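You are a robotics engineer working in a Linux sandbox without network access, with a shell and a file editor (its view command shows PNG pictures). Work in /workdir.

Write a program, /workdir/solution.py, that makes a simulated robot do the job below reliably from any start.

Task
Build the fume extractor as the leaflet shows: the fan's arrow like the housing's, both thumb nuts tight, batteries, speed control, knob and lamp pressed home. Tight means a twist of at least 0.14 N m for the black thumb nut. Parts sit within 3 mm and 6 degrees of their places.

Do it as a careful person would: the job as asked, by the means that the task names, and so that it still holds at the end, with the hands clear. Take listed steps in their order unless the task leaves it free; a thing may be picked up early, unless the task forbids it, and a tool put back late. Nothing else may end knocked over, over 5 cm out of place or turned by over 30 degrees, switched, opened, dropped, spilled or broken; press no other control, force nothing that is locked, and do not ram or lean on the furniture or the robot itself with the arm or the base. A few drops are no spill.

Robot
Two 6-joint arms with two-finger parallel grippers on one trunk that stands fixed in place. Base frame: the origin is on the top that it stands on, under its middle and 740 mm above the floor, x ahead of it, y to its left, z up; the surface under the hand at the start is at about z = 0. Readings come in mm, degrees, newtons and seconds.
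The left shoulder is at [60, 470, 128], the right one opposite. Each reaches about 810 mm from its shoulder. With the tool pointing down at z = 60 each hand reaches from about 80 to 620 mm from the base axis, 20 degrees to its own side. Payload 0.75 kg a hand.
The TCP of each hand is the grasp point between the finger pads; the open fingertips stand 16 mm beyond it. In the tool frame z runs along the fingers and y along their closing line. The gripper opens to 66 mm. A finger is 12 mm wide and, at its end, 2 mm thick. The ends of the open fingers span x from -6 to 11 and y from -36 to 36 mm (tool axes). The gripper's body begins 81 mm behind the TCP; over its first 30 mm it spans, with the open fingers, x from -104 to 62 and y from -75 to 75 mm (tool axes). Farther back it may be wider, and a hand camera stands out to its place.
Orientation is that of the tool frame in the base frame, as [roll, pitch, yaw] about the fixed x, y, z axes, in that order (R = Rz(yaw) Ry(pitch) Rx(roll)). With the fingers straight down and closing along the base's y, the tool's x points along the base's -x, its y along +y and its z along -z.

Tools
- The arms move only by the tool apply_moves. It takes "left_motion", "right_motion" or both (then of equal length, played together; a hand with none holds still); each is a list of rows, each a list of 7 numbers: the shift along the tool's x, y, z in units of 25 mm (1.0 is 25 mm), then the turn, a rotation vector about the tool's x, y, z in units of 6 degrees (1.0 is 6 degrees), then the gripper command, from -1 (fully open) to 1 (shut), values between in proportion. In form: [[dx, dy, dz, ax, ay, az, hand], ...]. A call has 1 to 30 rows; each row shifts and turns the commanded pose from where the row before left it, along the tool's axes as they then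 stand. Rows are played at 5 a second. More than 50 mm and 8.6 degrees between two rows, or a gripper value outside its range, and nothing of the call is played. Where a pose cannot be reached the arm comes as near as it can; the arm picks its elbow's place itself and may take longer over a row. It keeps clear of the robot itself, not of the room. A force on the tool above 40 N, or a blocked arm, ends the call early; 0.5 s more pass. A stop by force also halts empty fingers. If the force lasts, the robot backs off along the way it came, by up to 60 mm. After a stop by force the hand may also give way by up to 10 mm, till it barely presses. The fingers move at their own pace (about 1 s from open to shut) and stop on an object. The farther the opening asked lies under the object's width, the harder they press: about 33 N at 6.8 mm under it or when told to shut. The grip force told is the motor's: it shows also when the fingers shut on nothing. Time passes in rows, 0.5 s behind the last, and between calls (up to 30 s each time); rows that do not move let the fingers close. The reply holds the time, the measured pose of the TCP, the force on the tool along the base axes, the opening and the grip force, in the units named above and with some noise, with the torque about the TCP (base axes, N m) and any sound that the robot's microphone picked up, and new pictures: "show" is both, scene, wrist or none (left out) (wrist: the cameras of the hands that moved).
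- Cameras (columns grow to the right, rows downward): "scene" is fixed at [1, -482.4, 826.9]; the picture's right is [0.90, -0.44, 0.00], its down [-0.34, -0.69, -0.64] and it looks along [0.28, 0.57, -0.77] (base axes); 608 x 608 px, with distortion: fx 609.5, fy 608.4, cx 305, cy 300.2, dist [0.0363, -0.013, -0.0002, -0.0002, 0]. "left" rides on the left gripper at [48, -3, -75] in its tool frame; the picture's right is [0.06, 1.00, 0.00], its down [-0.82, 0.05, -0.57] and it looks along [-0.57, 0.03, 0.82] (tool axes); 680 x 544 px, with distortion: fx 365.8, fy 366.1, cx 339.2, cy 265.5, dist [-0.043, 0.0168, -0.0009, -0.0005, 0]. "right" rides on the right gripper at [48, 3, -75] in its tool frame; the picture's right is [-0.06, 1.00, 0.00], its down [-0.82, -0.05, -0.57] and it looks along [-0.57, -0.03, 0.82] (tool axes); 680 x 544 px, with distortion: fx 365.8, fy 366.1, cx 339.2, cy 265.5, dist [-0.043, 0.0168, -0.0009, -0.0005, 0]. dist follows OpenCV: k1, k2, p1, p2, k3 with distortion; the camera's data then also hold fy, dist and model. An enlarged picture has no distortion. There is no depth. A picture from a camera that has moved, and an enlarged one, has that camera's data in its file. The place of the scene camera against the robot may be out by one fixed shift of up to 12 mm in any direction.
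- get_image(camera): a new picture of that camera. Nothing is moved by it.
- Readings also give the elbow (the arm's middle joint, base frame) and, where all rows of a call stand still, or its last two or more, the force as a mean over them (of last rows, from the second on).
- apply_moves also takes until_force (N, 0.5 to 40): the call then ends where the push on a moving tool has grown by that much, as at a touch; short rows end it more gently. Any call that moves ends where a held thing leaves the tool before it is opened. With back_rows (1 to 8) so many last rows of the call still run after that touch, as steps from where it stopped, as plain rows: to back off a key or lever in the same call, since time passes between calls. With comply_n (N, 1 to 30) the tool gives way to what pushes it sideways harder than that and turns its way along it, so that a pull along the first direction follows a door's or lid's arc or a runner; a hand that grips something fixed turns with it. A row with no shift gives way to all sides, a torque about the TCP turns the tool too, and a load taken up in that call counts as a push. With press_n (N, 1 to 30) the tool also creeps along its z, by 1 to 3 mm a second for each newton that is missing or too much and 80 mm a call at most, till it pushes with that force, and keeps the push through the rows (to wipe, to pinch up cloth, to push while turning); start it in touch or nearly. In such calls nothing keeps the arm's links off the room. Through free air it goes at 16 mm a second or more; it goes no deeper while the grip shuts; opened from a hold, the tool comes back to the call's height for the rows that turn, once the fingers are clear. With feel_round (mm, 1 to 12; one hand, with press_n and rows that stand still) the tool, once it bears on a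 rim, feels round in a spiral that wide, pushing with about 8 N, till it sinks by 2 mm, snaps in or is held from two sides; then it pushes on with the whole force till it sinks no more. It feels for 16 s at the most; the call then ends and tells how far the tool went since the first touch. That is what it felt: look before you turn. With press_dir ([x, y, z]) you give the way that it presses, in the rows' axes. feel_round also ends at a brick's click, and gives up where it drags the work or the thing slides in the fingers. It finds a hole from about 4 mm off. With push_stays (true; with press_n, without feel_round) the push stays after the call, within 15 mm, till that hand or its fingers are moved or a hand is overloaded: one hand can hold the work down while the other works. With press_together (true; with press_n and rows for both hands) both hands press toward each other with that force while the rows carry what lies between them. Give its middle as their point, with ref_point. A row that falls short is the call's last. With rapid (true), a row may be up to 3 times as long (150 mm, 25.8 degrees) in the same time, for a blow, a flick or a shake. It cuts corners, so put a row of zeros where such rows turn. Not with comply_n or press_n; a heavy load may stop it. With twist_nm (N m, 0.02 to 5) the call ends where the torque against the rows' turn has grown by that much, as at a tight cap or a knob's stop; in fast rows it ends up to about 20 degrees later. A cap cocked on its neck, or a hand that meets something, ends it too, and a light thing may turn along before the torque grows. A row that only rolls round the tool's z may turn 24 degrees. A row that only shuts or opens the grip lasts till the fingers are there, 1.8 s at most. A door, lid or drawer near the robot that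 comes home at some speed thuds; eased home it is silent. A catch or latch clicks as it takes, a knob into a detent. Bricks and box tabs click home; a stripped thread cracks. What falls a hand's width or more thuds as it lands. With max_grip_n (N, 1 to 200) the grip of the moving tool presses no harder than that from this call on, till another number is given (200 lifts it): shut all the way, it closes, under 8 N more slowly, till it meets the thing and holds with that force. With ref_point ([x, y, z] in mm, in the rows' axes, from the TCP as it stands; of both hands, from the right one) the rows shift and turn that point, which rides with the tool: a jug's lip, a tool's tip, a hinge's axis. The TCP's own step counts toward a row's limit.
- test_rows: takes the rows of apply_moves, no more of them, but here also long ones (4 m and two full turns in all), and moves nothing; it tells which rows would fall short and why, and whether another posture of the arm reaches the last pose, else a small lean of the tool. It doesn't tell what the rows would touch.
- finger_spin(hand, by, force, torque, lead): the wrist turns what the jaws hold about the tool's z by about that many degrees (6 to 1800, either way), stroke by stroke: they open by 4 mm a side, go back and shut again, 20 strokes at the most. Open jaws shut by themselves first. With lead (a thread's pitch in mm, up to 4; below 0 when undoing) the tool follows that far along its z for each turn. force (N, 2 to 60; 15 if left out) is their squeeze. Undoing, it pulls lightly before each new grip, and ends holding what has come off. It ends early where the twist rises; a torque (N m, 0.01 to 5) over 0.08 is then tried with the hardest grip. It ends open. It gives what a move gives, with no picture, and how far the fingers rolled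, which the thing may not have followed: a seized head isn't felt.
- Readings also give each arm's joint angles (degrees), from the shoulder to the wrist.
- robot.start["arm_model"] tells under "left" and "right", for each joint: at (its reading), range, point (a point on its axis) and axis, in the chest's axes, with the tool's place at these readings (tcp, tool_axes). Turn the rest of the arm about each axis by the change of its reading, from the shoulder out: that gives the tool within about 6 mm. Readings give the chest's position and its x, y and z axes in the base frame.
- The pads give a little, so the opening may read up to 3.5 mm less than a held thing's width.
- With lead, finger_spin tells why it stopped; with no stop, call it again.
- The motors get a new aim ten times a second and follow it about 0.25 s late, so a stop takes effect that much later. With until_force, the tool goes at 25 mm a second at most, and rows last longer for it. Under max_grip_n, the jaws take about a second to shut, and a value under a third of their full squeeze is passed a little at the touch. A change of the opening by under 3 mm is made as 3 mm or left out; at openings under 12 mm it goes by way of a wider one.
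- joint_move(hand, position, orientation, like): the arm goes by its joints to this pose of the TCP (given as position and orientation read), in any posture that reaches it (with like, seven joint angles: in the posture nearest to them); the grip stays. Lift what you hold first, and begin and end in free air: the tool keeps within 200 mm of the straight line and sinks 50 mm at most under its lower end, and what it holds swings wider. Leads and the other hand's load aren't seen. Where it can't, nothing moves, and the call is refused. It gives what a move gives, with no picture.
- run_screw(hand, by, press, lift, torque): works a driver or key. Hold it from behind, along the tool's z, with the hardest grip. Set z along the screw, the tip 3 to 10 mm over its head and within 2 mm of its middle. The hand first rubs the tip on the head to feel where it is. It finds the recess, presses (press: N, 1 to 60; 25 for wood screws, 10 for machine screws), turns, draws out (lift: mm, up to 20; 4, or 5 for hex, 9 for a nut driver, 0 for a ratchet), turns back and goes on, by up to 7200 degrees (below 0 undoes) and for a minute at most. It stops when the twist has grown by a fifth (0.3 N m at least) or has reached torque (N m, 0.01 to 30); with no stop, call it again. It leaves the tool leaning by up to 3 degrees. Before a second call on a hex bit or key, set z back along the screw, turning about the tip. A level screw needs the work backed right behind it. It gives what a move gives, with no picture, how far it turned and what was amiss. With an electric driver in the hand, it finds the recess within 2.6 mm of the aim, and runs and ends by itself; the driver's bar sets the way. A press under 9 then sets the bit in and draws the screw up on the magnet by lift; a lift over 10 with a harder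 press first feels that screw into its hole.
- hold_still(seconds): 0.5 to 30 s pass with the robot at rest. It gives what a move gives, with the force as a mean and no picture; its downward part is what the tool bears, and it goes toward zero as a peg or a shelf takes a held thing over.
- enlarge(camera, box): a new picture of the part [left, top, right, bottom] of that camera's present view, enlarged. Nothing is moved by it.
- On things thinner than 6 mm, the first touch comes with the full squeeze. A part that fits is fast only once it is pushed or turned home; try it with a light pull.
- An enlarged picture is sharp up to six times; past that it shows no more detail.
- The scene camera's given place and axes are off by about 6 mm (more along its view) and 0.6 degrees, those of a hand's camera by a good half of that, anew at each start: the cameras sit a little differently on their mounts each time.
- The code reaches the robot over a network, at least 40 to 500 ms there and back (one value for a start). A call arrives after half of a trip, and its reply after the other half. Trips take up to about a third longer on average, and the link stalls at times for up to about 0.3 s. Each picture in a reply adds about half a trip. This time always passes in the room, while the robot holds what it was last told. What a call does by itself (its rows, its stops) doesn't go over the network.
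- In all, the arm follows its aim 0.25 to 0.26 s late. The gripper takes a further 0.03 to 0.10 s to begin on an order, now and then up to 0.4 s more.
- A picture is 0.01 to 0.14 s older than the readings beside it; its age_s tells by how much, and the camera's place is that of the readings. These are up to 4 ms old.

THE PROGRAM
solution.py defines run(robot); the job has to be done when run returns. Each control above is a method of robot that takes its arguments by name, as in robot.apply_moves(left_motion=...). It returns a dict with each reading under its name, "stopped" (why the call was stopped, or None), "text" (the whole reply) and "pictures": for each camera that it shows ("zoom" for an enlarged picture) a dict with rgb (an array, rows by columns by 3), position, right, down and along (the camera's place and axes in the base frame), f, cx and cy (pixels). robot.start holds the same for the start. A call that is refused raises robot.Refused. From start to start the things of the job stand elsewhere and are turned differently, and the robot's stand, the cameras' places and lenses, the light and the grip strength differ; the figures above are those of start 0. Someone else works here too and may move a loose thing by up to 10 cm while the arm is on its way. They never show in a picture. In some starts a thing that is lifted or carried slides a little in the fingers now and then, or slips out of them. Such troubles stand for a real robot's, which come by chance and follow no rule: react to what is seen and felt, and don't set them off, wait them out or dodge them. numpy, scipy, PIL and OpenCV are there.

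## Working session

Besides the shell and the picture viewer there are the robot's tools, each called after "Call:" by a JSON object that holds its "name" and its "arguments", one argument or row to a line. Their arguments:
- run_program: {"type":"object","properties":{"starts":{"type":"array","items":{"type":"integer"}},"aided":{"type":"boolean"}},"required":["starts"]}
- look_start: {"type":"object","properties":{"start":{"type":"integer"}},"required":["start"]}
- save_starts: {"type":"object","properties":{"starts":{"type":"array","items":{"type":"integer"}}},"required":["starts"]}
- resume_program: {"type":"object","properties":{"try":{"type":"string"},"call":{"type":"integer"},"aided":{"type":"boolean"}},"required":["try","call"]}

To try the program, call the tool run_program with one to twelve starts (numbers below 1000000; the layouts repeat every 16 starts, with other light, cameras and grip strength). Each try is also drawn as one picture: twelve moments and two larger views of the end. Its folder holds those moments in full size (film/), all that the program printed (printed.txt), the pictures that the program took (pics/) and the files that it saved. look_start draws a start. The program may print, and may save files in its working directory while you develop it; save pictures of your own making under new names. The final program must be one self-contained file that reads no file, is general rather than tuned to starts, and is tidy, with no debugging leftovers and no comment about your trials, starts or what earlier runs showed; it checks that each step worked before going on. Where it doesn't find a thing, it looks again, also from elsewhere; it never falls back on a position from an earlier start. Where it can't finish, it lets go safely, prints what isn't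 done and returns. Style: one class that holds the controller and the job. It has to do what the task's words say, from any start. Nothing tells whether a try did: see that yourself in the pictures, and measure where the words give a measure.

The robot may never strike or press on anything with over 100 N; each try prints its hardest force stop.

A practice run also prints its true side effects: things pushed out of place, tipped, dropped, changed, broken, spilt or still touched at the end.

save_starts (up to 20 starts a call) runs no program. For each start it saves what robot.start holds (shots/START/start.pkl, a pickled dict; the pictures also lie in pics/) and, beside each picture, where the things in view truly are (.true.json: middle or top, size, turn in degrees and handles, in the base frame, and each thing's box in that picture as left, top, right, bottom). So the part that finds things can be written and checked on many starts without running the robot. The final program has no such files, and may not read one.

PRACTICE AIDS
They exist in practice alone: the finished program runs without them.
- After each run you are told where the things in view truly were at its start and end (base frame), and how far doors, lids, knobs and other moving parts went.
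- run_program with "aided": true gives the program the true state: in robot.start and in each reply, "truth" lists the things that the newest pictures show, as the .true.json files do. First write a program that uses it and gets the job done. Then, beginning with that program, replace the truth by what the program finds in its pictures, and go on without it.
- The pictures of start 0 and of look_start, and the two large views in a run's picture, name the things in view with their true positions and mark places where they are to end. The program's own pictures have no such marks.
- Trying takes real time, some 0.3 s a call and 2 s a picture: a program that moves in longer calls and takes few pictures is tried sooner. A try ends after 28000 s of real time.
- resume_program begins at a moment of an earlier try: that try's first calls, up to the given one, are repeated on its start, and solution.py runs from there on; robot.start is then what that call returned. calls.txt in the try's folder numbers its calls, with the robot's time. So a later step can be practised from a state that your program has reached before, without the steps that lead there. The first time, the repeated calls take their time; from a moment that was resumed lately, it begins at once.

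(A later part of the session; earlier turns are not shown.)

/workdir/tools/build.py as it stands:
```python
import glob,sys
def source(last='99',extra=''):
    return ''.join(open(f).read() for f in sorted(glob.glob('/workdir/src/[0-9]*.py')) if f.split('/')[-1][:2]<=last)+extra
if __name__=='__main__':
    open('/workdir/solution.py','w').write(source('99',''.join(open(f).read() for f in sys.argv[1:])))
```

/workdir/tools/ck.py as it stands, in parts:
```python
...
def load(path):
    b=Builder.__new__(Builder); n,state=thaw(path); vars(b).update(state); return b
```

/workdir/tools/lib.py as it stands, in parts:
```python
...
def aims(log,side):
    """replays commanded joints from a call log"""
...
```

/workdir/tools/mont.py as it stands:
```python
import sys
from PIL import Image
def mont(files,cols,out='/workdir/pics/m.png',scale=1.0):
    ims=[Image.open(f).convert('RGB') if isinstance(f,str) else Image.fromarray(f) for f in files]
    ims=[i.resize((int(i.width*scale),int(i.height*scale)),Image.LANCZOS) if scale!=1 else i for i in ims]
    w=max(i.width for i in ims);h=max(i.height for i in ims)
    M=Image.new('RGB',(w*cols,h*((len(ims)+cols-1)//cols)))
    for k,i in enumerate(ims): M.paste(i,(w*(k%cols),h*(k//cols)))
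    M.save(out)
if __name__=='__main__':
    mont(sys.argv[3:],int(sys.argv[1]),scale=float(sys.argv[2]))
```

```bash
cd /workdir && for s in 11 4; do echo == $s; grep -E "stroke|STOP|OVERTORQUE|TEXT|TROUBLE|GAUGE" runs/016_start$s/notes.txt | cut -c1-190 | tail -n 75; done
```

```text
== 11
[122 297s]   stroke to 108.0 False got 109.7 off [-0.62  0.07  0.32] T [-0.33, -0.05, 0.13] F [-1.1  1.4 -0.6] w 20.1 32.7
[124 307s]   stroke to -108.0 False got -105.3 off [0.56 0.33 1.83] T [0.15, 0.05, -0.1] F [ 12.9 -17.7   3.9] w 38.1 0.1
[127 315s]   stroke to 108.0 False got 109.8 off [ 1.    0.58 -1.56] T [0.22, 0.08, 0.14] F [  8.7 -10.9   0.8] w 20.1 33.4
[129 324s]   stroke to -108.0 False got -105.3 off [-0.15  0.29  1.77] T [0.11, 0.07, -0.13] F [ 13.1 -18.6   3. ] w 38.1 0.1
[131 336s]   stroke to 108.0 False got 109.8 off [-0.35  0.03  1.35] T [0.11, 0.17, 0.07] F [ 11.3 -16.6   6.5] w 20.1 32.9
[133 345s]   stroke to -108.0 False got -105.4 off [-0.39  1.07  1.93] T [-0.09, -0.13, -0.11] F [ 3.4 -5.4 -0.6] w 38.1 0.1
[136 353s]   stroke to 108.0 False got 109.9 off [0.97 0.61 1.27] T [0.14, 0.2, 0.12] F [ 13.5 -17.6   5.3] w 20.1 32.8
[138 362s]   stroke to -108.0 False got -105.4 off [-0.01  2.17  2.83] T [0.13, 0.02, -0.08] F [ 12.1 -17.1   2.5] w 38.1 0.0
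[143 372s]   stroke to 108.0 False got 109.8 off [0.53 0.64 1.66] T [0.04, 0.09, 0.12] F [ 12.2 -16.1   5.3] w 20.1 32.9
[145 382s]   stroke to -108.0 False got -105.4 off [-1.03  1.21  2.06] T [0.11, 0.07, -0.12] F [ 12.6 -18.4   2.7] w 38.1 0.1
[150 395s]   stroke to 108.0 False got 109.9 off [-0.48  0.17 -0.25] T [0.01, 0.18, 0.13] F [ 12.4 -18.2   4.5] w 20.1 33.2
[152 404s]   stroke to -108.0 False got -105.3 off [-0.24  1.59  1.63] T [0.14, 0.01, -0.08] F [ 13.2 -18.2   2.5] w 38.1 0.0
[157 416s]   stroke to 108.0 False got 109.7 off [-0.15  0.23  0.35] T [-0.38, -0.3, 0.06] F [-3.   5.1 -7.1] w 20.1 33.2
[159 425s]   stroke to -108.0 False got -105.2 off [-0.85  0.86  1.34] T [0.03, -0.07, -0.12] F [  8.1 -11.9  -0.2] w 38.1 0.0
[164 438s]   stroke to 108.0 False got 109.7 off [ 1.06  0.84 -0.84] T [-0.24, -0.15, 0.18] F [ 4.  -2.6 -4.3] w 20.1 33.2
[166 448s]   stroke to -108.0 False got -105.3 off [-0.82  1.43  1.05] T [0.1, 0.04, -0.08] F [ 11.8 -16.1   3.3] w 38.1 0.0
[170 452s]    STOP apply_moves stopped in row 3 (left hand): the torque grew by the amount asked; the commanded pose is now the measured one
[170 452s]    TEXT stopped in row 3 (left hand): the torque grew by the amount asked; the commanded pose is now the measured one
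[170 452s]   stroke to 108.0 True got -86.3 off [-0.18  0.16 -0.06] T [-0.13, -0.04, -0.33] F [ 4.  -4.1  3.1] w 20.1 32.7
[173 456s]   stroke to -108.0 False got -105.0 off [-0.33  1.68 -2.51] T [0.14, 0.05, -0.08] F [ 4.2 -5.2 -0.9] w 38.1 0.1
[178 462s]    STOP apply_moves stopped in row 4 (left hand): the torque grew by the amount asked; the commanded pose is now the measured one
[178 462s]    TEXT stopped in row 4 (left hand): the torque grew by the amount asked; the commanded pose is now the measured one
[178 462s]   stroke to -78.0 True got -99.1 off [ 1.27  1.56 -2.68] T [-0.21, -0.22, -0.22] F [-7.5 10.6 -4.5] w 21.0 33.0
[187 478s] GAUGE thumb nut 0.1 q0.84 [-0.11  1.01  0.06  0.04 -0.07 -0.  ]
[212 522s] GAUGE thumb nut 5.0 q0.71 [ 0.17  0.09  5.02 -0.44 -0.04 -0.01]
[225 549s]   stroke to 108.0 False got 109.4 off [-1.23  0.2  -1.74] T [0.16, 0.02, 0.12] F [  5.3 -11.1  -0.3] w 20.7 32.6
[227 557s]   stroke to -108.0 False got -105.5 off [1.32 1.83 1.39] T [0.04, 0.13, -0.12] F [  7.1 -15.2   1.6] w 37.8 0.1
[230 565s]   stroke to 108.0 False got 109.6 off [-2.06 -0.37 -1.  ] T [0.26, 0.02, 0.1] F [  7.2 -14.3   3.6] w 20.7 32.9
[232 575s]   stroke to -108.0 False got -105.6 off [0.34 1.73 0.91] T [0.12, 0.12, -0.11] F [  6.8 -14.6   1.7] w 37.8 0.1
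[236 588s]   stroke to 108.0 False got 109.7 off [-2.45 -0.32 -1.31] T [0.33, 0.06, 0.12] F [  7.5 -15.8   1.4] w 20.7 33.3
[238 598s]   stroke to -108.0 False got -105.6 off [0.43 2.34 0.9 ] T [0.1, 0.13, -0.05] F [  8.2 -14.3   1.8] w 37.8 0.1
[242 607s]   stroke to 108.0 False got 109.6 off [-2.58 -0.59 -1.02] T [0.2, 0.11, 0.1] F [  7.4 -14.6   2.7] w 20.7 33.0
[244 616s]   stroke to -108.0 False got -105.4 off [0.91 1.56 2.01] T [0.08, 0.14, -0.09] F [  7.6 -13.5   0.7] w 37.8 0.2
[247 628s]   stroke to 108.0 False got 109.4 off [-2.68 -0.2  -1.02] T [-0.36, -0.12, 0.1] F [ 0.7 -1.1 -5.3] w 20.7 32.5
[249 637s]   stroke to -108.0 False got -105.3 off [0.62 2.21 3.29] T [0.1, 0.12, -0.08] F [  8.1 -14.1   1.6] w 37.8 0.0
[252 648s]   stroke to 108.0 False got 109.7 off [-3.61 -0.51 -0.21] T [-0.23, -0.05, 0.14] F [ 3.5 -6.4 -3.1] w 20.7 33.3
[254 656s]   stroke to -108.0 False got -105.4 off [0.23 3.07 3.3 ] T [0.11, 0.08, -0.09] F [  7.2 -14.2   1.4] w 37.8 0.0
[259 666s]   stroke to 108.0 False got 109.4 off [-3.96 -0.51 -0.62] T [0.2, 0.18, 0.09] F [  7.6 -16.2   3.1] w 20.7 32.8
[261 675s]   stroke to -108.0 False got -105.4 off [1.12 2.69 2.1 ] T [0.11, 0.11, -0.1] F [  6.5 -14.8   1.8] w 37.8 0.1
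[264 686s]   stroke to 108.0 False got 109.7 off [-3.83 -0.33 -0.73] T [-0.27, 0.05, 0.11] F [  4.6 -10.1  -0.9] w 20.7 32.9
[266 695s]   stroke to -108.0 False got -105.3 off [0.82 2.96 1.71] T [0.1, 0.12, -0.07] F [  7.7 -14.1   1. ] w 37.8 0.0
[271 705s]   stroke to 108.0 False got 109.9 off [-2.93 -0.27 -1.13] T [-0.02, 0.18, 0.12] F [  7.9 -16.2   1.1] w 20.7 32.8
[273 715s]   stroke to -108.0 False got -105.0 off [-0.53  2.15  2.51] T [0.02, 0.07, -0.1] F [  5.9 -11.4   0.7] w 37.8 0.0
[278 726s]   stroke to 108.0 False got 109.8 off [-2.86  0.2  -1.4 ] T [-0.29, -0.18, 0.22] F [ 0.8 -4.1 -5.6] w 20.7 32.7
[280 737s]   stroke to -108.0 False got -105.3 off [1.   3.01 2.7 ] T [0.02, 0.09, -0.12] F [  7.2 -14.1   1.4] w 37.8 0.0
[285 742s]    STOP apply_moves stopped in row 5 (left hand): the torque grew by the amount asked; the commanded pose is now the measured one
[285 742s]    TEXT stopped in row 5 (left hand): the torque grew by the amount asked; the commanded pose is now the measured one
[285 742s]   stroke to 108.0 True got -76.7 off [ 0.95  0.56 -1.65] T [-0.24, 0.07, -0.34] F [ 0.1 -0.1  1.5] w 19.8 32.7
[288 746s]   stroke to -108.0 False got -105.5 off [-0.85 -1.01 -2.73] T [0.04, 0.08, -0.04] F [  6.8 -12.    0.6] w 37.8 0.1
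[293 754s]   stroke to -78.0 False got -75.5 off [-1.9  -0.74  0.83] T [0.28, 0.15, 0.14] F [-3.4  3.5 12.4] w 20.1 33.0
[295 758s]   stroke to -108.0 False got -105.4 off [ 0.23  0.57 -1.34] T [0.06, 0.1, -0.11] F [  7.4 -14.    1.2] w 38.1 0.0
[297 760s]    STOP apply_moves stopped in row 3 (left hand): the torque grew by the amount asked; the commanded pose is now the measured one
[297 760s]    TEXT stopped in row 3 (left hand): the torque grew by the amount asked; the commanded pose is now the measured one
[297 760s]   stroke to 108.0 True got -100.4 off [ 0.2   0.93 -1.46] T [-0.21, 0.05, -0.33] F [ 4.3 -5.7  6. ] w 20.1 32.6
[300 763s]   stroke to -108.0 False got -105.5 off [ 0.43 -0.97 -0.53] T [0.01, -0.03, -0.12] F [  5.9 -11.    0.7] w 37.8 0.1
[302 766s]    STOP apply_moves stopped in row 6 (left hand): the torque grew by the amount asked; the commanded pose is now the measured one
[302 766s]    TEXT stopped in row 6 (left hand): the torque grew by the amount asked; the commanded pose is now the measured one
[302 766s]   stroke to -78.0 True got -96.7 off [-1.05 -0.53 -1.29] T [-0.06, 0.12, -0.11] F [ 0.6 -0.8  1.4] w 20.1 33.2
[311 783s] GAUGE thumb nut 0.3 q0.89 [-0.3   0.75  0.3   0.17 -0.12  0.01]
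[325 801s] OVERTORQUE
[326 802s]   stroke to -104.0 False got -101.6 off [-0.18 -1.3   1.4 ] T [-0.08, -0.11, 0.1] F [-5.9 12.3 -3.3] w 38.1 0.0
[327 804s]   stroke to -100.0 False got -97.6 off [ 1.3  -0.3   0.06] T [-0.15, -0.01, 0.11] F [-7.7 11.4 -3. ] w 38.1 0.0
[328 805s]   stroke to -96.0 False got -93.6 off [-0.39 -1.65 -0.22] T [-0.1, -0.02, 0.11] F [-6.7 12.5 -3.1] w 38.1 0.0
[330 808s]   stroke to -94.0 False got -91.9 off [-1.24 -0.97 -0.65] T [0.14, 0.16, 0.16] F [  5.9 -14.8   1.7] w 21.0 12.3
[331 809s]   stroke to -92.0 False got -89.8 off [-1.1  -0.86 -0.52] T [0.01, 0.05, 0.24] F [-5.5  8.7  0. ] w 21.0 12.6
[332 810s]   stroke to -88.0 False got -85.6 off [-0.7  -0.65 -0.33] T [-0.1, 0.01, 0.21] F [-8.3 13.1  0.3] w 21.3 13.4
[333 812s]   stroke to -76.0 False got -73.8 off [-0.89 -0.55 -0.35] T [-0.08, 0.03, 0.14] F [-6.7 14.1  0.4] w 21.0 12.3
[339 819s]   stroke to -74.0 False got -71.7 off [ 0.3  -0.38 -0.01] T [-0.2, -0.07, 0.16] F [-6.8 12.2  0.1] w 20.7 25.7
[340 820s]   stroke to -72.0 False got -69.7 off [ 0.21 -0.42 -0.12] T [-0.09, -0.01, 0.15] F [-6.6 11.   0.2] w 20.4 25.6
[341 821s]   stroke to -68.0 False got -66.1 off [-0.19 -0.35 -0.03] T [-0.01, 0.07, 0.24] F [-5.1  9.2  0. ] w 20.1 24.6
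[342 823s]   stroke to -56.0 False got -54.0 off [ 0.21 -0.66 -0.11] T [-0.02, -0.12, 0.34] F [-3.6  8.6 -0.1] w 20.7 26.0
[348 829s]   stroke to -54.0 False got -51.8 off [-0.04 -0.62  0.29] T [-0.24, -0.04, 0.36] F [-6.5 12.7  0.6] w 20.7 32.9
[349 830s]   stroke to -52.0 False got -50.1 off [ 0.32 -0.44  0.4 ] T [0.15, 0.13, 0.39] F [  6.  -10.8  -0.2] w 20.7 33.5
[350 832s]   stroke to -48.0 False got -46.0 off [ 0.46 -0.31  0.37] T [-0.24, 0.0, 0.33] F [-6.3 12.8 -1. ] w 20.7 33.3
[351 834s]   stroke to -36.0 False got -33.6 off [ 0.55 -0.43  0.38] T [-0.03, -0.1, 0.15] F [-3.7  8.2 -0.3] w 20.4 32.9
== 4
[181 511s]   stroke to -108.0 False got -106.1 off [-0.86 -0.27  4.59] T [-0.05, 0.0, -0.08] F [ 5.7 -7.3 -0.7] w 37.6 0.1
[185 515s]    STOP apply_moves stopped in row 3 (left hand): the torque grew by the amount asked; the commanded pose is now the measured one
[185 515s]    TEXT stopped in row 3 (left hand): the torque grew by the amount asked; the commanded pose is now the measured one
[185 515s]   stroke to 108.0 True got -102.0 off [1.24 0.43 1.09] T [-0.08, 0.0, -0.27] F [ 7.3 -7.7  4.1] w 20.2 26.9
[188 518s]   stroke to -108.0 False got -105.8 off [-1.57  1.87 -2.21] T [0.12, 0.29, -0.17] F [ 9.1 -9.7 10.5] w 38.3 0.7
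[193 528s]   stroke to -78.0 False got -76.4 off [1.75 0.38 0.05] T [0.02, 0.0, 0.19] F [ 3.5 -5.5  7.2] w 20.7 27.2
[195 532s]   stroke to -108.0 False got -105.6 off [-0.03 -0.69  3.81] T [0.05, 0.13, -0.1] F [ 14.4 -18.4   3.2] w 37.6 0.1
[199 536s]    STOP apply_moves stopped in row 3 (left hand): the torque grew by the amount asked; the commanded pose is now the measured one
[199 536s]    TEXT stopped in row 3 (left hand): the torque grew by the amount asked; the commanded pose is now the measured one
[199 536s]   stroke to 108.0 True got -97.5 off [ 1.08  0.63 -0.3 ] T [-0.1, -0.11, -0.15] F [-7.2 11.  -4.7] w 20.5 25.9
[202 539s]   stroke to -108.0 False got -105.9 off [ 0.26 -0.87  2.29] T [0.12, 0.01, -0.08] F [ 15.  -18.8   3.5] w 38.3 0.1
[205 543s]    STOP apply_moves stopped in row 3 (left hand): the torque grew by the amount asked; the commanded pose is now the measured one
[205 543s]    TEXT stopped in row 3 (left hand): the torque grew by the amount asked; the commanded pose is now the measured one
[205 543s]   stroke to -78.0 True got -102.0 off [ 0.76  0.07 -0.79] T [-0.08, -0.15, -0.13] F [-7.4 11.  -3.3] w 20.2 26.3
[214 560s] GAUGE thumb nut -0.3 q0.78 [-0.06  0.67 -0.27 -0.04 -0.16 -0.02]
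[239 605s] GAUGE thumb nut 4.5 q0.78 [ 0.13  0.28  4.55 -0.1  -0.14 -0.04]
[248 634s]   stroke to 108.0 False got 108.9 off [-1.62  0.05  2.38] T [-0.25, -0.07, 0.09] F [-0.2  0.4  0.2] w 20.2 25.8
[250 643s]   stroke to -108.0 False got -106.4 off [0.55 0.22 0.89] T [-0.11, 0.01, -0.09] F [  6.  -11.6   0.2] w 38.3 0.1
[252 652s]   stroke to 108.0 False got 109.0 off [-1.9  -0.17  0.37] T [-0.02, -0.07, 0.12] F [ 2.9 -5.  -0.4] w 20.2 26.1
[254 662s]   stroke to -108.0 False got -106.2 off [ 0.04 -0.45  0.67] T [0.03, -0.03, -0.09] F [  7.9 -14.7   0.8] w 38.3 0.0
[256 674s]   stroke to 108.0 False got 109.0 off [-1.92  0.35  0.06] T [0.13, 0.14, 0.15] F [  6.2 -10.9   1.9] w 20.2 25.7
[258 683s]   stroke to -108.0 False got -106.1 off [0.03 0.25 1.26] T [0.11, 0.01, -0.11] F [  8.2 -15.8   1.6] w 38.3 0.0
[260 695s]   stroke to 108.0 False got 108.7 off [-2.04  0.1   0.84] T [-0.01, 0.15, 0.13] F [ 4.7 -8.1 -0.2] w 20.2 26.4
[262 705s]   stroke to -108.0 False got -106.3 off [-1.22  1.51  1.7 ] T [-0.11, 0.0, -0.1] F [ 2.7 -6.7 -1.1] w 38.3 0.1
[267 717s]   stroke to 108.0 False got 108.6 off [-1.84  0.23 -0.38] T [0.16, 0.15, 0.13] F [  7.1 -14.7   4.2] w 20.2 25.9
[269 726s]   stroke to -108.0 False got -106.3 off [-0.47  0.59  2.32] T [0.12, 0.04, -0.07] F [  7.5 -15.2   2. ] w 38.3 0.0
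[273 740s]   stroke to 108.0 False got 108.8 off [-1.88 -0.12 -0.76] T [0.0, 0.06, 0.1] F [  5.1 -12.9   1.2] w 20.2 26.0
[275 748s]   stroke to -108.0 False got -106.3 off [-0.14  1.05  2.54] T [0.09, -0.06, -0.08] F [  7.3 -14.8   2.1] w 38.3 0.1
[278 757s]   stroke to 108.0 False got 108.7 off [-2.3  -0.38 -0.01] T [0.14, 0.08, 0.11] F [  8.2 -17.8   2.9] w 20.2 26.3
[280 766s]   stroke to -108.0 False got -106.2 off [-0.27  1.24  2.36] T [0.05, 0.06, -0.09] F [  7.3 -15.6   0.6] w 38.3 0.1
[284 775s]   stroke to 108.0 False got 108.6 off [-2.78  0.27 -0.96] T [0.17, -0.09, 0.12] F [  4.2 -13.3   0.9] w 20.2 25.8
[286 784s]   stroke to -108.0 False got -106.5 off [-1.18  2.84  2.82] T [-0.11, 0.04, -0.07] F [  5.7 -10.4  -0.4] w 38.3 0.1
[291 794s]   stroke to 108.0 False got 108.6 off [-2.75  0.19 -1.46] T [0.15, 0.13, 0.12] F [  7.8 -16.7   1.9] w 20.2 25.1
[293 803s]   stroke to -108.0 False got -106.2 off [-0.87  2.11  2.06] T [0.09, -0.02, -0.07] F [  8.1 -15.5   1.8] w 38.3 0.0
[297 812s]   stroke to 108.0 False got 108.5 off [-2.05  0.43 -1.23] T [0.15, 0.12, 0.13] F [  8.7 -18.6   2.1] w 20.2 24.9
[299 821s]   stroke to -108.0 False got -106.1 off [-0.56  2.51  2.76] T [0.09, 0.01, -0.1] F [  7.3 -15.3   1.9] w 38.3 0.0
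[304 828s]    STOP apply_moves stopped in row 6 (left hand): the torque grew by the amount asked; the commanded pose is now the measured one
[304 828s]    TEXT stopped in row 6 (left hand): the torque grew by the amount asked; the commanded pose is now the measured one
[304 828s]   stroke to 108.0 True got -78.8 off [-0.04  1.04 -0.59] T [-0.1, 0.07, -0.25] F [ 0.9 -1.5  1.4] w 20.0 26.3
[307 832s]   stroke to -108.0 False got -106.0 off [ 0.76 -0.92 -0.44] T [0.08, 0.07, -0.08] F [  8.5 -15.4   1.8] w 38.1 0.0
[310 841s]   stroke to -78.0 False got -76.5 off [-2.3   0.53 -1.47] T [-0.31, 0.07, 0.22] F [-10.3  16.    4. ] w 20.2 24.1
[312 845s]   stroke to -108.0 False got -106.2 off [-0.69  0.81  0.01] T [-0.1, 0.02, -0.09] F [ 2.1 -3.8 -1.4] w 38.3 0.0
[314 849s]    STOP apply_moves stopped in row 6 (left hand): the torque grew by the amount asked; the commanded pose is now the measured one
[314 849s]    TEXT stopped in row 6 (left hand): the torque grew by the amount asked; the commanded pose is now the measured one
[314 849s]   stroke to 108.0 True got -73.1 off [-2.41  0.56 -1.87] T [-0.18, 0.07, -0.33] F [ 2.5 -6.   3. ] w 20.2 25.1
[317 854s]   stroke to -108.0 False got -106.1 off [ 0.45 -0.05 -0.94] T [0.17, 0.04, -0.07] F [  7.8 -15.1   2.1] w 38.3 0.0
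[319 856s]    STOP apply_moves stopped in row 3 (left hand): the torque grew by the amount asked; the commanded pose is now the measured one
[319 856s]    TEXT stopped in row 3 (left hand): the torque grew by the amount asked; the commanded pose is now the measured one
[319 856s]   stroke to -78.0 True got -103.6 off [-0.92  1.06 -0.61] T [-0.08, 0.05, -0.14] F [ 2.8 -5.4  3.2] w 20.5 26.4
[330 878s] TROUBLE in gauge Lost('the thumb nut is not in its seat') ['gauge']
[339 902s] GAUGE thumb nut -0.2 q0.87 [ 0.14  0.01 -0.22 -0.1  -0.16 -0.  ]
[348 922s]    STOP apply_moves stopped in row 3 (left hand): the torque grew by the amount asked; the commanded pose is now the measured one
[348 922s]    TEXT stopped in row 3 (left hand): the torque grew by the amount asked; the commanded pose is now the measured one
[348 922s]   stroke to 108.0 True got -102.3 off [0.34 0.55 2.17] T [-0.14, 0.01, -0.11] F [ 0.4 -1.   0.5] w 20.5 26.5
[351 925s]   stroke to -108.0 False got -106.2 off [-0.1   0.49 -1.72] T [-0.07, -0.11, -0.09] F [-0.3  2.9  1.6] w 38.5 0.1
[353 927s]    STOP apply_moves stopped in row 3 (left hand): the torque grew by the amount asked; the commanded pose is now the measured one
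[353 927s]    TEXT stopped in row 3 (left hand): the torque grew by the amount asked; the commanded pose is now the measured one
[353 927s]   stroke to -78.0 True got -104.8 off [-0.29  0.29 -1.9 ] T [-0.11, 0.02, -0.19] F [ 1.9 -2.9  2.5] w 20.2 24.9
[362 944s] GAUGE thumb nut -0.0 q0.79 [ 0.11 -0.01 -0.05 -0.17  0.11  0.  ]
[373 959s] OVERTORQUE
[374 960s]   stroke to -104.0 False got -102.1 off [-0.42 -0.3   0.3 ] T [-0.04, -0.09, 0.11] F [-6.8 14.5 -3.1] w 38.1 0.2
[375 962s]   stroke to -100.0 False got -98.1 off [ 0.45 -1.32  0.01] T [0.12, -0.05, 0.11] F [-2.2  2.2  0.8] w 38.1 0.0
[376 963s]   stroke to -96.0 False got -94.1 off [0.24 0.04 0.27] T [-0.06, -0.14, 0.1] F [-5.7 11.8 -1.9] w 38.1 0.0
[378 966s]   stroke to -94.0 False got -92.1 off [-0.49  0.06  0.24] T [0.03, 0.05, 0.19] F [ 3.7 -7.5  0. ] w 21.1 11.6
[379 967s]   stroke to -92.0 False got -90.2 off [-0.01  0.    0.15] T [0.01, 0.11, 0.18] F [-5.   8.  -0.1] w 21.3 12.4
[380 968s]   stroke to -88.0 False got -86.3 off [-0.64 -0.14 -0.03] T [-0.06, 0.05, 0.17] F [-4.3  7.6  0.9] w 21.1 11.9
[381 970s]   stroke to -76.0 False got -74.2 off [-0.07 -0.18  0.23] T [-0.05, -0.13, 0.17] F [-4.6  8.3 -0.6] w 20.5 11.9
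[387 977s]   stroke to -74.0 False got -72.3 off [ 0.15  0.05 -0.22] T [-0.15, -0.12, 0.29] F [-6.8 11.5  0.9] w 20.2 25.6
[388 978s]   stroke to -72.0 False got -70.7 off [-0.12 -0.02 -0.26] T [0.15, 0.19, 0.28] F [-0.4  0.9  3.5] w 20.2 25.9
[389 980s]   stroke to -68.0 False got -66.6 off [ 0.48 -0.07  0.04] T [0.05, -0.02, 0.41] F [-2.5  2.8  2.2] w 20.2 26.4
[390 982s]   stroke to -56.0 False got -54.4 off [ 0.75 -0.13 -0.16] T [0.1, 0.03, 0.31] F [-0.7  1.6  2.8] w 20.9 27.9
[398 990s]   stroke to -54.0 False got -52.4 off [ 0.08  0.29 -0.62] T [-0.1, -0.08, 0.2] F [-3.3  3.9 -4.2] w 20.9 32.7
[399 991s]   stroke to -52.0 False got -50.7 off [-0.28  0.27 -0.17] T [0.21, 0.06, 0.26] F [ 4.2 -6.9 -2.7] w 20.9 32.7
[400 992s]   stroke to -48.0 False got -46.7 off [-0.    0.37 -0.47] T [-0.21, -0.08, 0.25] F [-7.9 15.6 -0.6] w 20.7 32.7
[401 994s]   stroke to -36.0 False got -34.7 off [-0.04  0.59 -0.62] T [-0.13, -0.09, 0.28] F [-6.2 12.5 -0.4] w 20.0 32.9
```

```bash
cd /workdir && cat > /tmp/a.py <<'E'
exec(open('/workdir/tools/lib.py').read())
log=pickle.load(open('/workdir/runs/016_start0/log.pkl','rb'))
A=aims(log,'left')
last=None
for i,a in enumerate(A):
    if 'twist_nm' in a.k: last=i;break
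tp=None
for a in A[last-8:last+40]:
    print(f'{a.t:7.1f}',a.n[:5],len(a.k.get('left_motion',[])),[k for k in a.k if 'motion' not in k and k not in('hand','position','orientation','like')],a.read.round(1),(a.aim-a.read).round(1),a.r['stopped'], np.round(a.r['left_joint angles'],1))
E
python3 /tmp/a.py
```

```text
  209.1 apply 16 [] [-24.7  32.1  63.9 -54.3  93.6 -46.9] [ 0.6 -2.1  0.3 -0.6  0.  -0.1] None [24.6 32.1  0.  63.9 54.3 93.6 46.9]
  210.0 apply 1 ['show'] [-24.6  32.1  64.  -54.5  93.6 -47. ] [ 0.5 -2.1  0.2 -0.4  0.  -0. ] None [24.6 32.1  0.  64.  54.5 93.6 46.9]
  214.3 apply 12 [] [ -55.1   48.4   24.8    2.2  107.  -108.8] [-0.3 -0.8 -0.5  0.2 -0.1 -0.6] None [ 55.1  48.4   0.   24.8  -2.2 107.  108.8]
  215.4 apply 2 [] [ -55.1   45.6   32.7    2.5  101.7 -109.3] [-0.3 -2.2 -0.3 -0.   0.1 -0.3] None [ 55.1  45.6   0.   32.7  -2.5 101.7 109.2]
  216.3 apply 1 ['show'] [ -55.1   45.5   32.8    2.5  101.7 -109.2] [-0.3 -2.1 -0.4 -0.   0.1 -0.4] None [ 55.1  45.6   0.   32.7  -2.5 101.7 109.2]
  217.4 apply 1 [] [ -55.3   45.2   34.6    2.5  100.2 -109.3] [-0.2 -2.1 -0.1 -0.3  0.  -0.3] None [ 55.3  45.2   0.   34.4  -2.4 100.3 109.3]
  219.3 apply 6 [] [ -55.2   43.9   40.6    2.3   95.4 -109.4] [ 0.4 -1.9 -0.7 -0.2  0.5  0.5] None [ 55.2  43.8   0.   40.7  -2.2  95.4 109.4]
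  220.8 apply 1 ['max_grip_n'] [ -55.1   43.9   40.     2.4   96.1 -109.3] [ 0.3 -1.9 -0.1 -0.3 -0.1  0.3] None [ 55.1  43.8   0.   40.2  -2.3  96.  109.2]
  233.7 apply 29 ['twist_nm'] [-56.   44.5  39.2   2.6  96.9 106.2] [-0.1 -1.8  0.9 -0.2 -0.9  0.3] None [  56.    44.5    0.    39.1   -2.6   96.9 -106.2]
  234.8 apply 1 ['max_grip_n'] [-56.   44.6  39.    2.6  96.7 106.3] [-0.1 -2.   1.  -0.3 -0.7  0.2] None [  56.    44.5    0.    39.2   -2.6   96.6 -106.3]
  244.1 apply 29 ['twist_nm'] [ -55.    44.8   38.6    2.2   97.1 -109.4] [ 0.3 -2.7  1.2 -0.1 -1.1 -0.2] None [ 55.1  44.8   0.   38.8  -2.2  96.9 109.3]
  245.6 apply 1 ['max_grip_n'] [ -55.1   44.6   39.1    2.1   96.7 -109.5] [ 0.4 -2.4  0.7  0.  -0.7 -0.1] None [ 55.1  44.5   0.   39.4  -2.   96.5 109.4]
  257.7 apply 29 ['twist_nm'] [-55.9  45.6  37.4   2.7  98.  106. ] [-0.2 -3.   2.7 -0.4 -2.   0.4] None [  55.9   45.6    0.    37.4   -2.7   98.  -106.1]
  258.8 apply 1 ['max_grip_n'] [-55.9  45.3  38.7   2.6  96.7 106.1] [-0.2 -2.7  1.3 -0.3 -0.7  0.3] None [  55.9   45.3    0.    38.7   -2.6   96.7 -106.1]
  268.2 apply 30 ['twist_nm'] [ -55.    45.2   38.1    2.1   97.2 -109. ] [ 0.2 -3.   1.7  0.  -1.2 -0.5] None [ 55.   45.1   0.   38.2  -2.   97.2 109. ]
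  269.1 apply 1 [] [ -55.1   45.1   38.2    2.4   97.  -109.3] [-0.4 -2.9  1.6 -0.  -1.  -0.3] None [ 55.1  45.1   0.   38.   -2.3  97.2 109.2]
  270.0 apply 1 [] [ -55.1   45.2   38.1    2.2   96.9 -109.3] [-0.4 -3.1  1.8 -0.1 -1.   0.4] None [ 55.1  45.1   0.   38.2  -2.1  96.9 109.2]
  270.9 apply 1 [] [ -55.2   44.9   38.4    2.5   96.6 -109.3] [-0.3 -3.   1.6 -0.1 -0.8  0. ] None [ 55.1  45.    0.   38.4  -2.4  96.6 109.2]
  272.4 apply 1 ['max_grip_n'] [ -55.3   45.    38.3    2.6   97.2 -109.2] [-0.2 -3.1  1.6 -0.3 -1.3  0. ] None [ 55.3  44.9   0.   38.4  -2.5  97.1 109.2]
  280.9 apply 29 ['twist_nm'] [-55.9  45.5  37.4   2.5  97.9 105.9] [-0.3 -3.2  2.9 -0.4 -2.1  0.5] None [  55.9   45.6    0.    37.4   -2.6   97.9 -106. ]
  281.9 apply 1 ['max_grip_n'] [-55.9  45.5  37.5   2.4  97.3 106.2] [-0.3 -3.2  2.8 -0.3 -1.5  0.3] None [  55.9   45.6    0.    37.4   -2.5   97.4 -106.2]
  291.2 apply 29 ['twist_nm'] [ -55.1   45.4   37.2    2.2   97.6 -109.1] [ 0.4 -3.6  2.9 -0.1 -1.8 -0.4] None [ 55.1  45.4   0.   37.2  -2.2  97.5 109.1]
  292.1 apply 1 [] [ -55.2   45.4   37.1    2.3   97.6 -109.2] [-0.3 -3.6  2.9 -0.  -1.8 -0.3] None [ 55.1  45.3   0.   37.2  -2.2  97.5 109.2]
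  293.2 apply 1 [] [ -55.3   44.8   38.3    2.3   96.8 -109.3] [-0.2 -3.1  1.8 -0.1 -1.   0.1] None [ 55.3  44.8   0.   38.3  -2.2  96.8 109.3]
  294.1 apply 1 [] [ -55.3   44.5   38.     2.3   97.1 -109.2] [ 0.5 -3.   2.2 -0.1 -1.4  0.3] None [ 55.3  44.5   0.   38.1  -2.3  97.  109.1]
  295.6 apply 1 ['max_grip_n'] [ -55.3   44.5   37.9    2.2   97.3 -109. ] [ 0.5 -2.9  2.3 -0.  -1.7  0.1] None [ 55.3  44.5   0.   38.   -2.1  97.3 108.9]
  306.6 apply 29 ['twist_nm'] [-55.8  44.5  38.1   2.6  97.1 105.8] [-0.4 -2.5  2.4 -0.3 -1.5  0.6] None [  55.8   44.5    0.    38.2   -2.6   97.1 -105.9]
  307.7 apply 1 ['max_grip_n'] [-55.9  44.7  38.1   2.5  96.8 106.1] [-0.3 -2.7  2.5 -0.3 -1.2  0.3] None [  55.9   44.5    0.    38.4   -2.5   96.6 -106.1]
  317.4 apply 29 ['twist_nm'] [ -55.    45.6   36.7    2.1   97.5 -109.1] [ 0.3 -4.1  3.5  0.1 -1.9 -0.4] None [ 55.   45.6   0.   36.9  -2.1  97.4 109.1]
  318.4 apply 1 [] [ -55.1   45.4   37.2    2.4   97.  -109.3] [-0.4 -3.8  3.1 -0.1 -1.4 -0.2] None [ 55.   45.4   0.   37.2  -2.3  97.  109.3]
  319.3 apply 1 [] [ -55.3   45.3   37.3    2.4   97.3 -109.1] [-0.2 -3.8  3.  -0.3 -1.8  0.2] None [ 55.2  45.2   0.   37.3  -2.3  97.3 109.1]
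  320.2 apply 1 [] [ -55.1   45.1   37.5    2.2   97.  -109.1] [ 0.4 -3.7  3.  -0.1 -1.5 -0.4] None [ 55.1  45.1   0.   37.4  -2.2  97.  109.1]
  321.6 apply 1 ['max_grip_n'] [ -55.1   44.9   37.4    2.2   97.6 -109.5] [ 0.4 -3.6  3.  -0.1 -2.1 -0. ] None [ 55.1  44.9   0.   37.5  -2.1  97.5 109.5]
  332.1 apply 29 ['twist_nm'] [-55.9  44.9  37.6   2.5  97.5 105.8] [-0.3 -3.2  3.1 -0.3 -2.1  0.5] None [  55.9   45.     0.    37.4   -2.6   97.6 -105.9]
  333.2 apply 1 ['max_grip_n'] [-55.9  45.   37.4   2.6  97.5 106.1] [-0.3 -3.3  3.3 -0.4 -2.1  0.3] None [  55.9   45.     0.    37.4   -2.6   97.5 -106.1]
  343.8 apply 29 ['twist_nm'] [ -55.2   45.7   35.6    2.4   98.3 -109.2] [ 0.4 -4.5  4.9 -0.2 -2.9 -0.3] None [ 55.2  45.7   0.   35.6  -2.3  98.3 109.2]
  344.7 apply 1 [] [ -55.2   45.5   36.5    2.6   97.4 -109.3] [ 0.  -4.3  4.  -0.3 -2.   0.1] None [ 55.2  45.6   0.   36.3  -2.5  97.6 109.2]
  345.6 apply 1 [] [ -55.1   45.6   36.3    2.3   97.6 -109.3] [-0.4 -4.5  4.2 -0.2 -2.2  0.4] None [ 55.2  45.5   0.   36.4  -2.3  97.5 109.2]
  346.4 apply 1 [] [ -55.2   45.6   36.2    2.4   97.7 -109.2] [-0.3 -4.5  4.3 -0.2 -2.5  0.3] None [ 55.2  45.5   0.   36.4  -2.3  97.6 109.2]
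  347.9 apply 1 ['max_grip_n'] [ -55.4   45.3   36.5    2.4   98.  -109.2] [-0.1 -4.2  4.  -0.2 -2.7  0.3] None [ 55.4  45.3   0.   36.6  -2.3  97.9 109.2]
  354.2 apply 28 ['twist_nm'] [-55.7  45.   37.3   2.4  97.5 106. ] [-0.5 -3.4  3.5 -0.2 -2.3  0.4] None [  55.8   45.1    0.    37.2   -2.5   97.6 -106. ]
  355.3 apply 1 ['max_grip_n'] [-55.8  45.1  37.2   2.3  97.2 106.3] [-0.4 -3.5  3.5 -0.1 -1.9  0.1] None [  55.8   45.     0.    37.2   -2.3   97.1 -106.3]
  365.5 apply 30 ['twist_nm'] [ -55.1   46.    35.3    2.4   98.  -109.4] [ 0.3 -4.9  5.2 -0.2 -2.8 -0.2] None [ 55.   46.    0.   35.3  -2.4  98.  109.3]
  366.5 apply 1 [] [ -55.1   46.    35.2    2.2   98.3 -109.1] [-0.5 -4.9  5.4 -0.1 -3.1  0.2] None [ 55.   46.    0.   35.3  -2.2  98.2 109.1]
  367.4 apply 1 [] [ -55.2   45.7   36.     2.5   97.4 -109.2] [-0.3 -4.6  4.5 -0.3 -2.3 -0.4] None [ 55.2  45.8   0.   35.8  -2.5  97.5 109.1]
  368.2 apply 1 [] [ -55.2   45.7   35.9    2.3   97.5 -109.4] [ 0.4 -4.6  4.7 -0.2 -2.5 -0.2] None [ 55.2  45.7   0.   35.8  -2.3  97.5 109.3]
  369.7 apply 1 ['max_grip_n'] [ -55.1   45.5   36.1    2.1   97.9 -109.4] [ 0.3 -4.4  4.5  0.  -2.8 -0.2] None [ 55.1  45.5   0.   36.1  -2.1  97.9 109.4]
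  379.4 apply 29 ['twist_nm'] [-55.9  45.5  36.3   2.5  98.  105.8] [-0.4 -3.9  4.5 -0.3 -3.   0.6] None [  55.8   45.4    0.    36.4   -2.5   98.  -105.9]
```

```bash
cd /workdir && cat runs/016_start14/notes.txt | cut -c1-200 | tail -40; cat tools/dry.py tools/ck.py tools/looks.py tools/pic.py
```

```text
[0 0s] start /workdir/runs/016_start14
[3 5s] CRASH Traceback (most recent call last):
  File "solution.py", line 2261, in run
    b.inventory(b.survey())
                ~~~~~~~~^^
  File "solution.py", line 1474, in survey
    first.append(self.look_at(np.array([-30.0, 0, 30]), first, arms=[arm], distance=(280, 380),
                 ~~~~~~~~~~~~^^^^^^^^^^^^^^^^^^^^^^^^^^^^^^^^^^^^^^^^^^^^^^^^^^^^^^^^^^^^^^^^^^
                              slant=(0, 40)))
                              ^^^^^^^^^^^^^^
  File "solution.py", line 1419, in look_at
    self.travel(self.use(arm), q)
    ~~~~~~~~~~~^^^^^^^^^^^^^^^^^^
  File "solution.py", line 1314, in travel
    for path, pace in zip(self.route(arm, start, goal), (speed, 18.0)):
                          ~~~~~~~~~~^^^^^^^^^^^^^^^^^^
  File "solution.py", line 1307, in route
    raise Trouble("there is no free way for the arm")
<run_path>.Trouble: there is no free way for the arm

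[3 5s] END
[3 5s] cpu 4 MB 243
exec(open('/workdir/tools/plantest.py').read().split("if __name__"+"=='__main__':")[0])
class Dry(Builder):
    def regain_aim(s,arm): pass
    def joints(s,arm): return arm.q
    def follow(s,arm,path,still=1,learn=True,press=None,**o):
        jump=np.abs(np.diff(np.vstack([arm.q,path]),axis=0)).max()
        if jump>20: print(' JUMP',round(jump),end='')
        if leeway(path).min()<-3: print(' LEE',leeway(path).min().round(),sys._getframe(1).f_code.co_name,end='')
        arm.q=path[-1];arm.width=arm.held.width if arm.held else arm.opening;s.rows+=len(path)+still+2.5;return dict(stopped=None)
    def set_opening(s,arm,o,**k): arm.opening=o;arm.width=o if o else s.w
    def look(s,arm): pass
    def sight_part(s,arm,part,r): return part.pose
    def sight_load(s,arm): return 1
    def examine(s,part,count=2): return True
def dry(s):
    b=builder(s);b.__class__=Dry;b.rows=0;b.heard=[]
    b.furniture+=[box(-560, 400, y + 118 * np.sign(y), 720 * np.sign(y), 0, 900, "white") for y in (arm.shoulder[1, 3] for arm in b.arms)]
    for arm in b.arms: arm.q=PARK.copy();arm.held=None;arm.width=arm.opening=66.
    return b
tl=lambda t:round(angle_between(t[:3,2],-Z))
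if __name__=='__main__':
  for s in map(int,sys.argv[1:]):
    b=dry(s);print('==',s,end=' ');t0=time.time()
    b.robot=Record(Refused=KeyError);b.survey=b.inventory=lambda *a:0;b.gauge=lambda *a:0;b.snapped=lambda:True;b.confirm=b.read_arrow=lambda *a:0
    def pick(m,f=b.pick):
        b.w=m.width;print(f' {m.part.kind.name.split()[0][:4]}:{m.arm.side[0]}{m.width:.0f} {tl(m.pick)}>{tl(m.goal@inverse(m.part.pose)@m.pick)}',end='|'*int(m.seating));f(m)
    def tighten(p,seat,f=b.tighten):
        b.w=21;f(p,seat)
    def stroke(arm,axis,end,*r,f=b.stroke,**k): f(arm,axis,end,*r,**k);return end>-100
    def shove(p,f=b.shove): print(' SHOVE',end='');f(p)
    def home(p,seat,h):
        if p.kind in PUSH_FITS: b.press_down(p,30)
    b.pick=pick;b.tighten=tighten;b.stroke=stroke;b.shove=shove;b.press=lambda *a:0;b.press_home=home
    b.build()
    print(round(time.time()-t0),'s',round(b.rows/5),'sim')
exec(open('/workdir/tools/lib.py').read())
exec(open('/workdir/dev/common.py').read())
def load(path):
    b=Builder.__new__(Builder); n,state=thaw(path); vars(b).update(state); return b
exec(open('/workdir/tools/lib.py').read())
from pic import files
class Looks:
    def __init__(s,run): s.run=run; s.L={l['n']:l for l in pickle.load(open(f'/workdir/runs/{run}/looks.pkl','rb'))}; s.F=files(run)
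    def view(s,n):
        l=s.L[n];f=s.F[n]; v=make_view(dict(json.load(open(f[:-4]+'.json')),rgb=cv2.imread(f)[...,::-1].copy()))
        v.at,v.tool,v.n=l['at'],l['tool'],n; v.blockers=[(finger_shape(l['opening']),v.tool)]; return v
    def bodies(s,n,without=None): return [(site_shape(s.L[n].get('housing',np.eye(4))),np.eye(4)),FIXED[1]]+[(k.form,p) for i,((k,_),p) in enumerate(zip(STEPS,s.L[n]['poses'])) if p is not None and i!=without]
def overlay(v,bodies,box=None,scale=1):
    im=cv2.resize(v.rgb,None,fx=scale,fy=scale,interpolation=cv2.INTER_CUBIC)
    for form,where,c in bodies:
        for u,w in ((trace(v,form,where,[(f,w) for f,w,_ in bodies if f is not form],2500).pixels+.5)*scale-.5).round().astype(int): im[w,u]=c
    return im
def crop(v,form,where,size=240,pad=1.5,others=()):
    px=project(v,carry(where,form.corners)); c=(px.min(0)+px.max(0))/2; h=np.ptp(px,axis=0).max()/2*pad; k=size/2/h
    M=np.array([[k,0,size/2-k*c[0]],[0,k,size/2-k*c[1]]]); im=cv2.warpAffine(v.rgb,M,(size,size),flags=cv2.INTER_CUBIC)
    for u,w in (trace(v,form,where,others,2500).pixels@M[:,:2].T+M[:,2]).round().astype(int).clip(0,size-1): im[w,u]=(255,0,255)
    return im
"""pic.py RUN cols scale n n n : raw pictures of the looks at or before the call numbers"""
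import sys,glob,os,re
sys.path.insert(0,'/workdir/tools')
from mont import mont
def files(run):
    d='/workdir/runs/'+run
    pics=sorted([f for f in glob.glob(d+'/pics/*.png') if not os.path.basename(f).startswith('000')],key=lambda f:int(os.path.basename(f).split('_')[0]))
    ns=[int(m[1]) for l in open(d+'/notes.txt') for m in [re.match(r'\[(\d+) \d+s\] look',l)] if m]
    return dict(zip(ns,pics))
if __name__=='__main__':
    run=sys.argv[1];out=[]
    for a in sys.argv[4:]:
        if 'start' in a: run=a;continue
        F=files(run); n=max(k for k in F if k<=int(a.strip('o')))
        out.append(f'/workdir/runs/{run}/looks/{n}.jpg' if 'o' in a else F[n])
    mont(out,int(sys.argv[2]),scale=float(sys.argv[3]))
```

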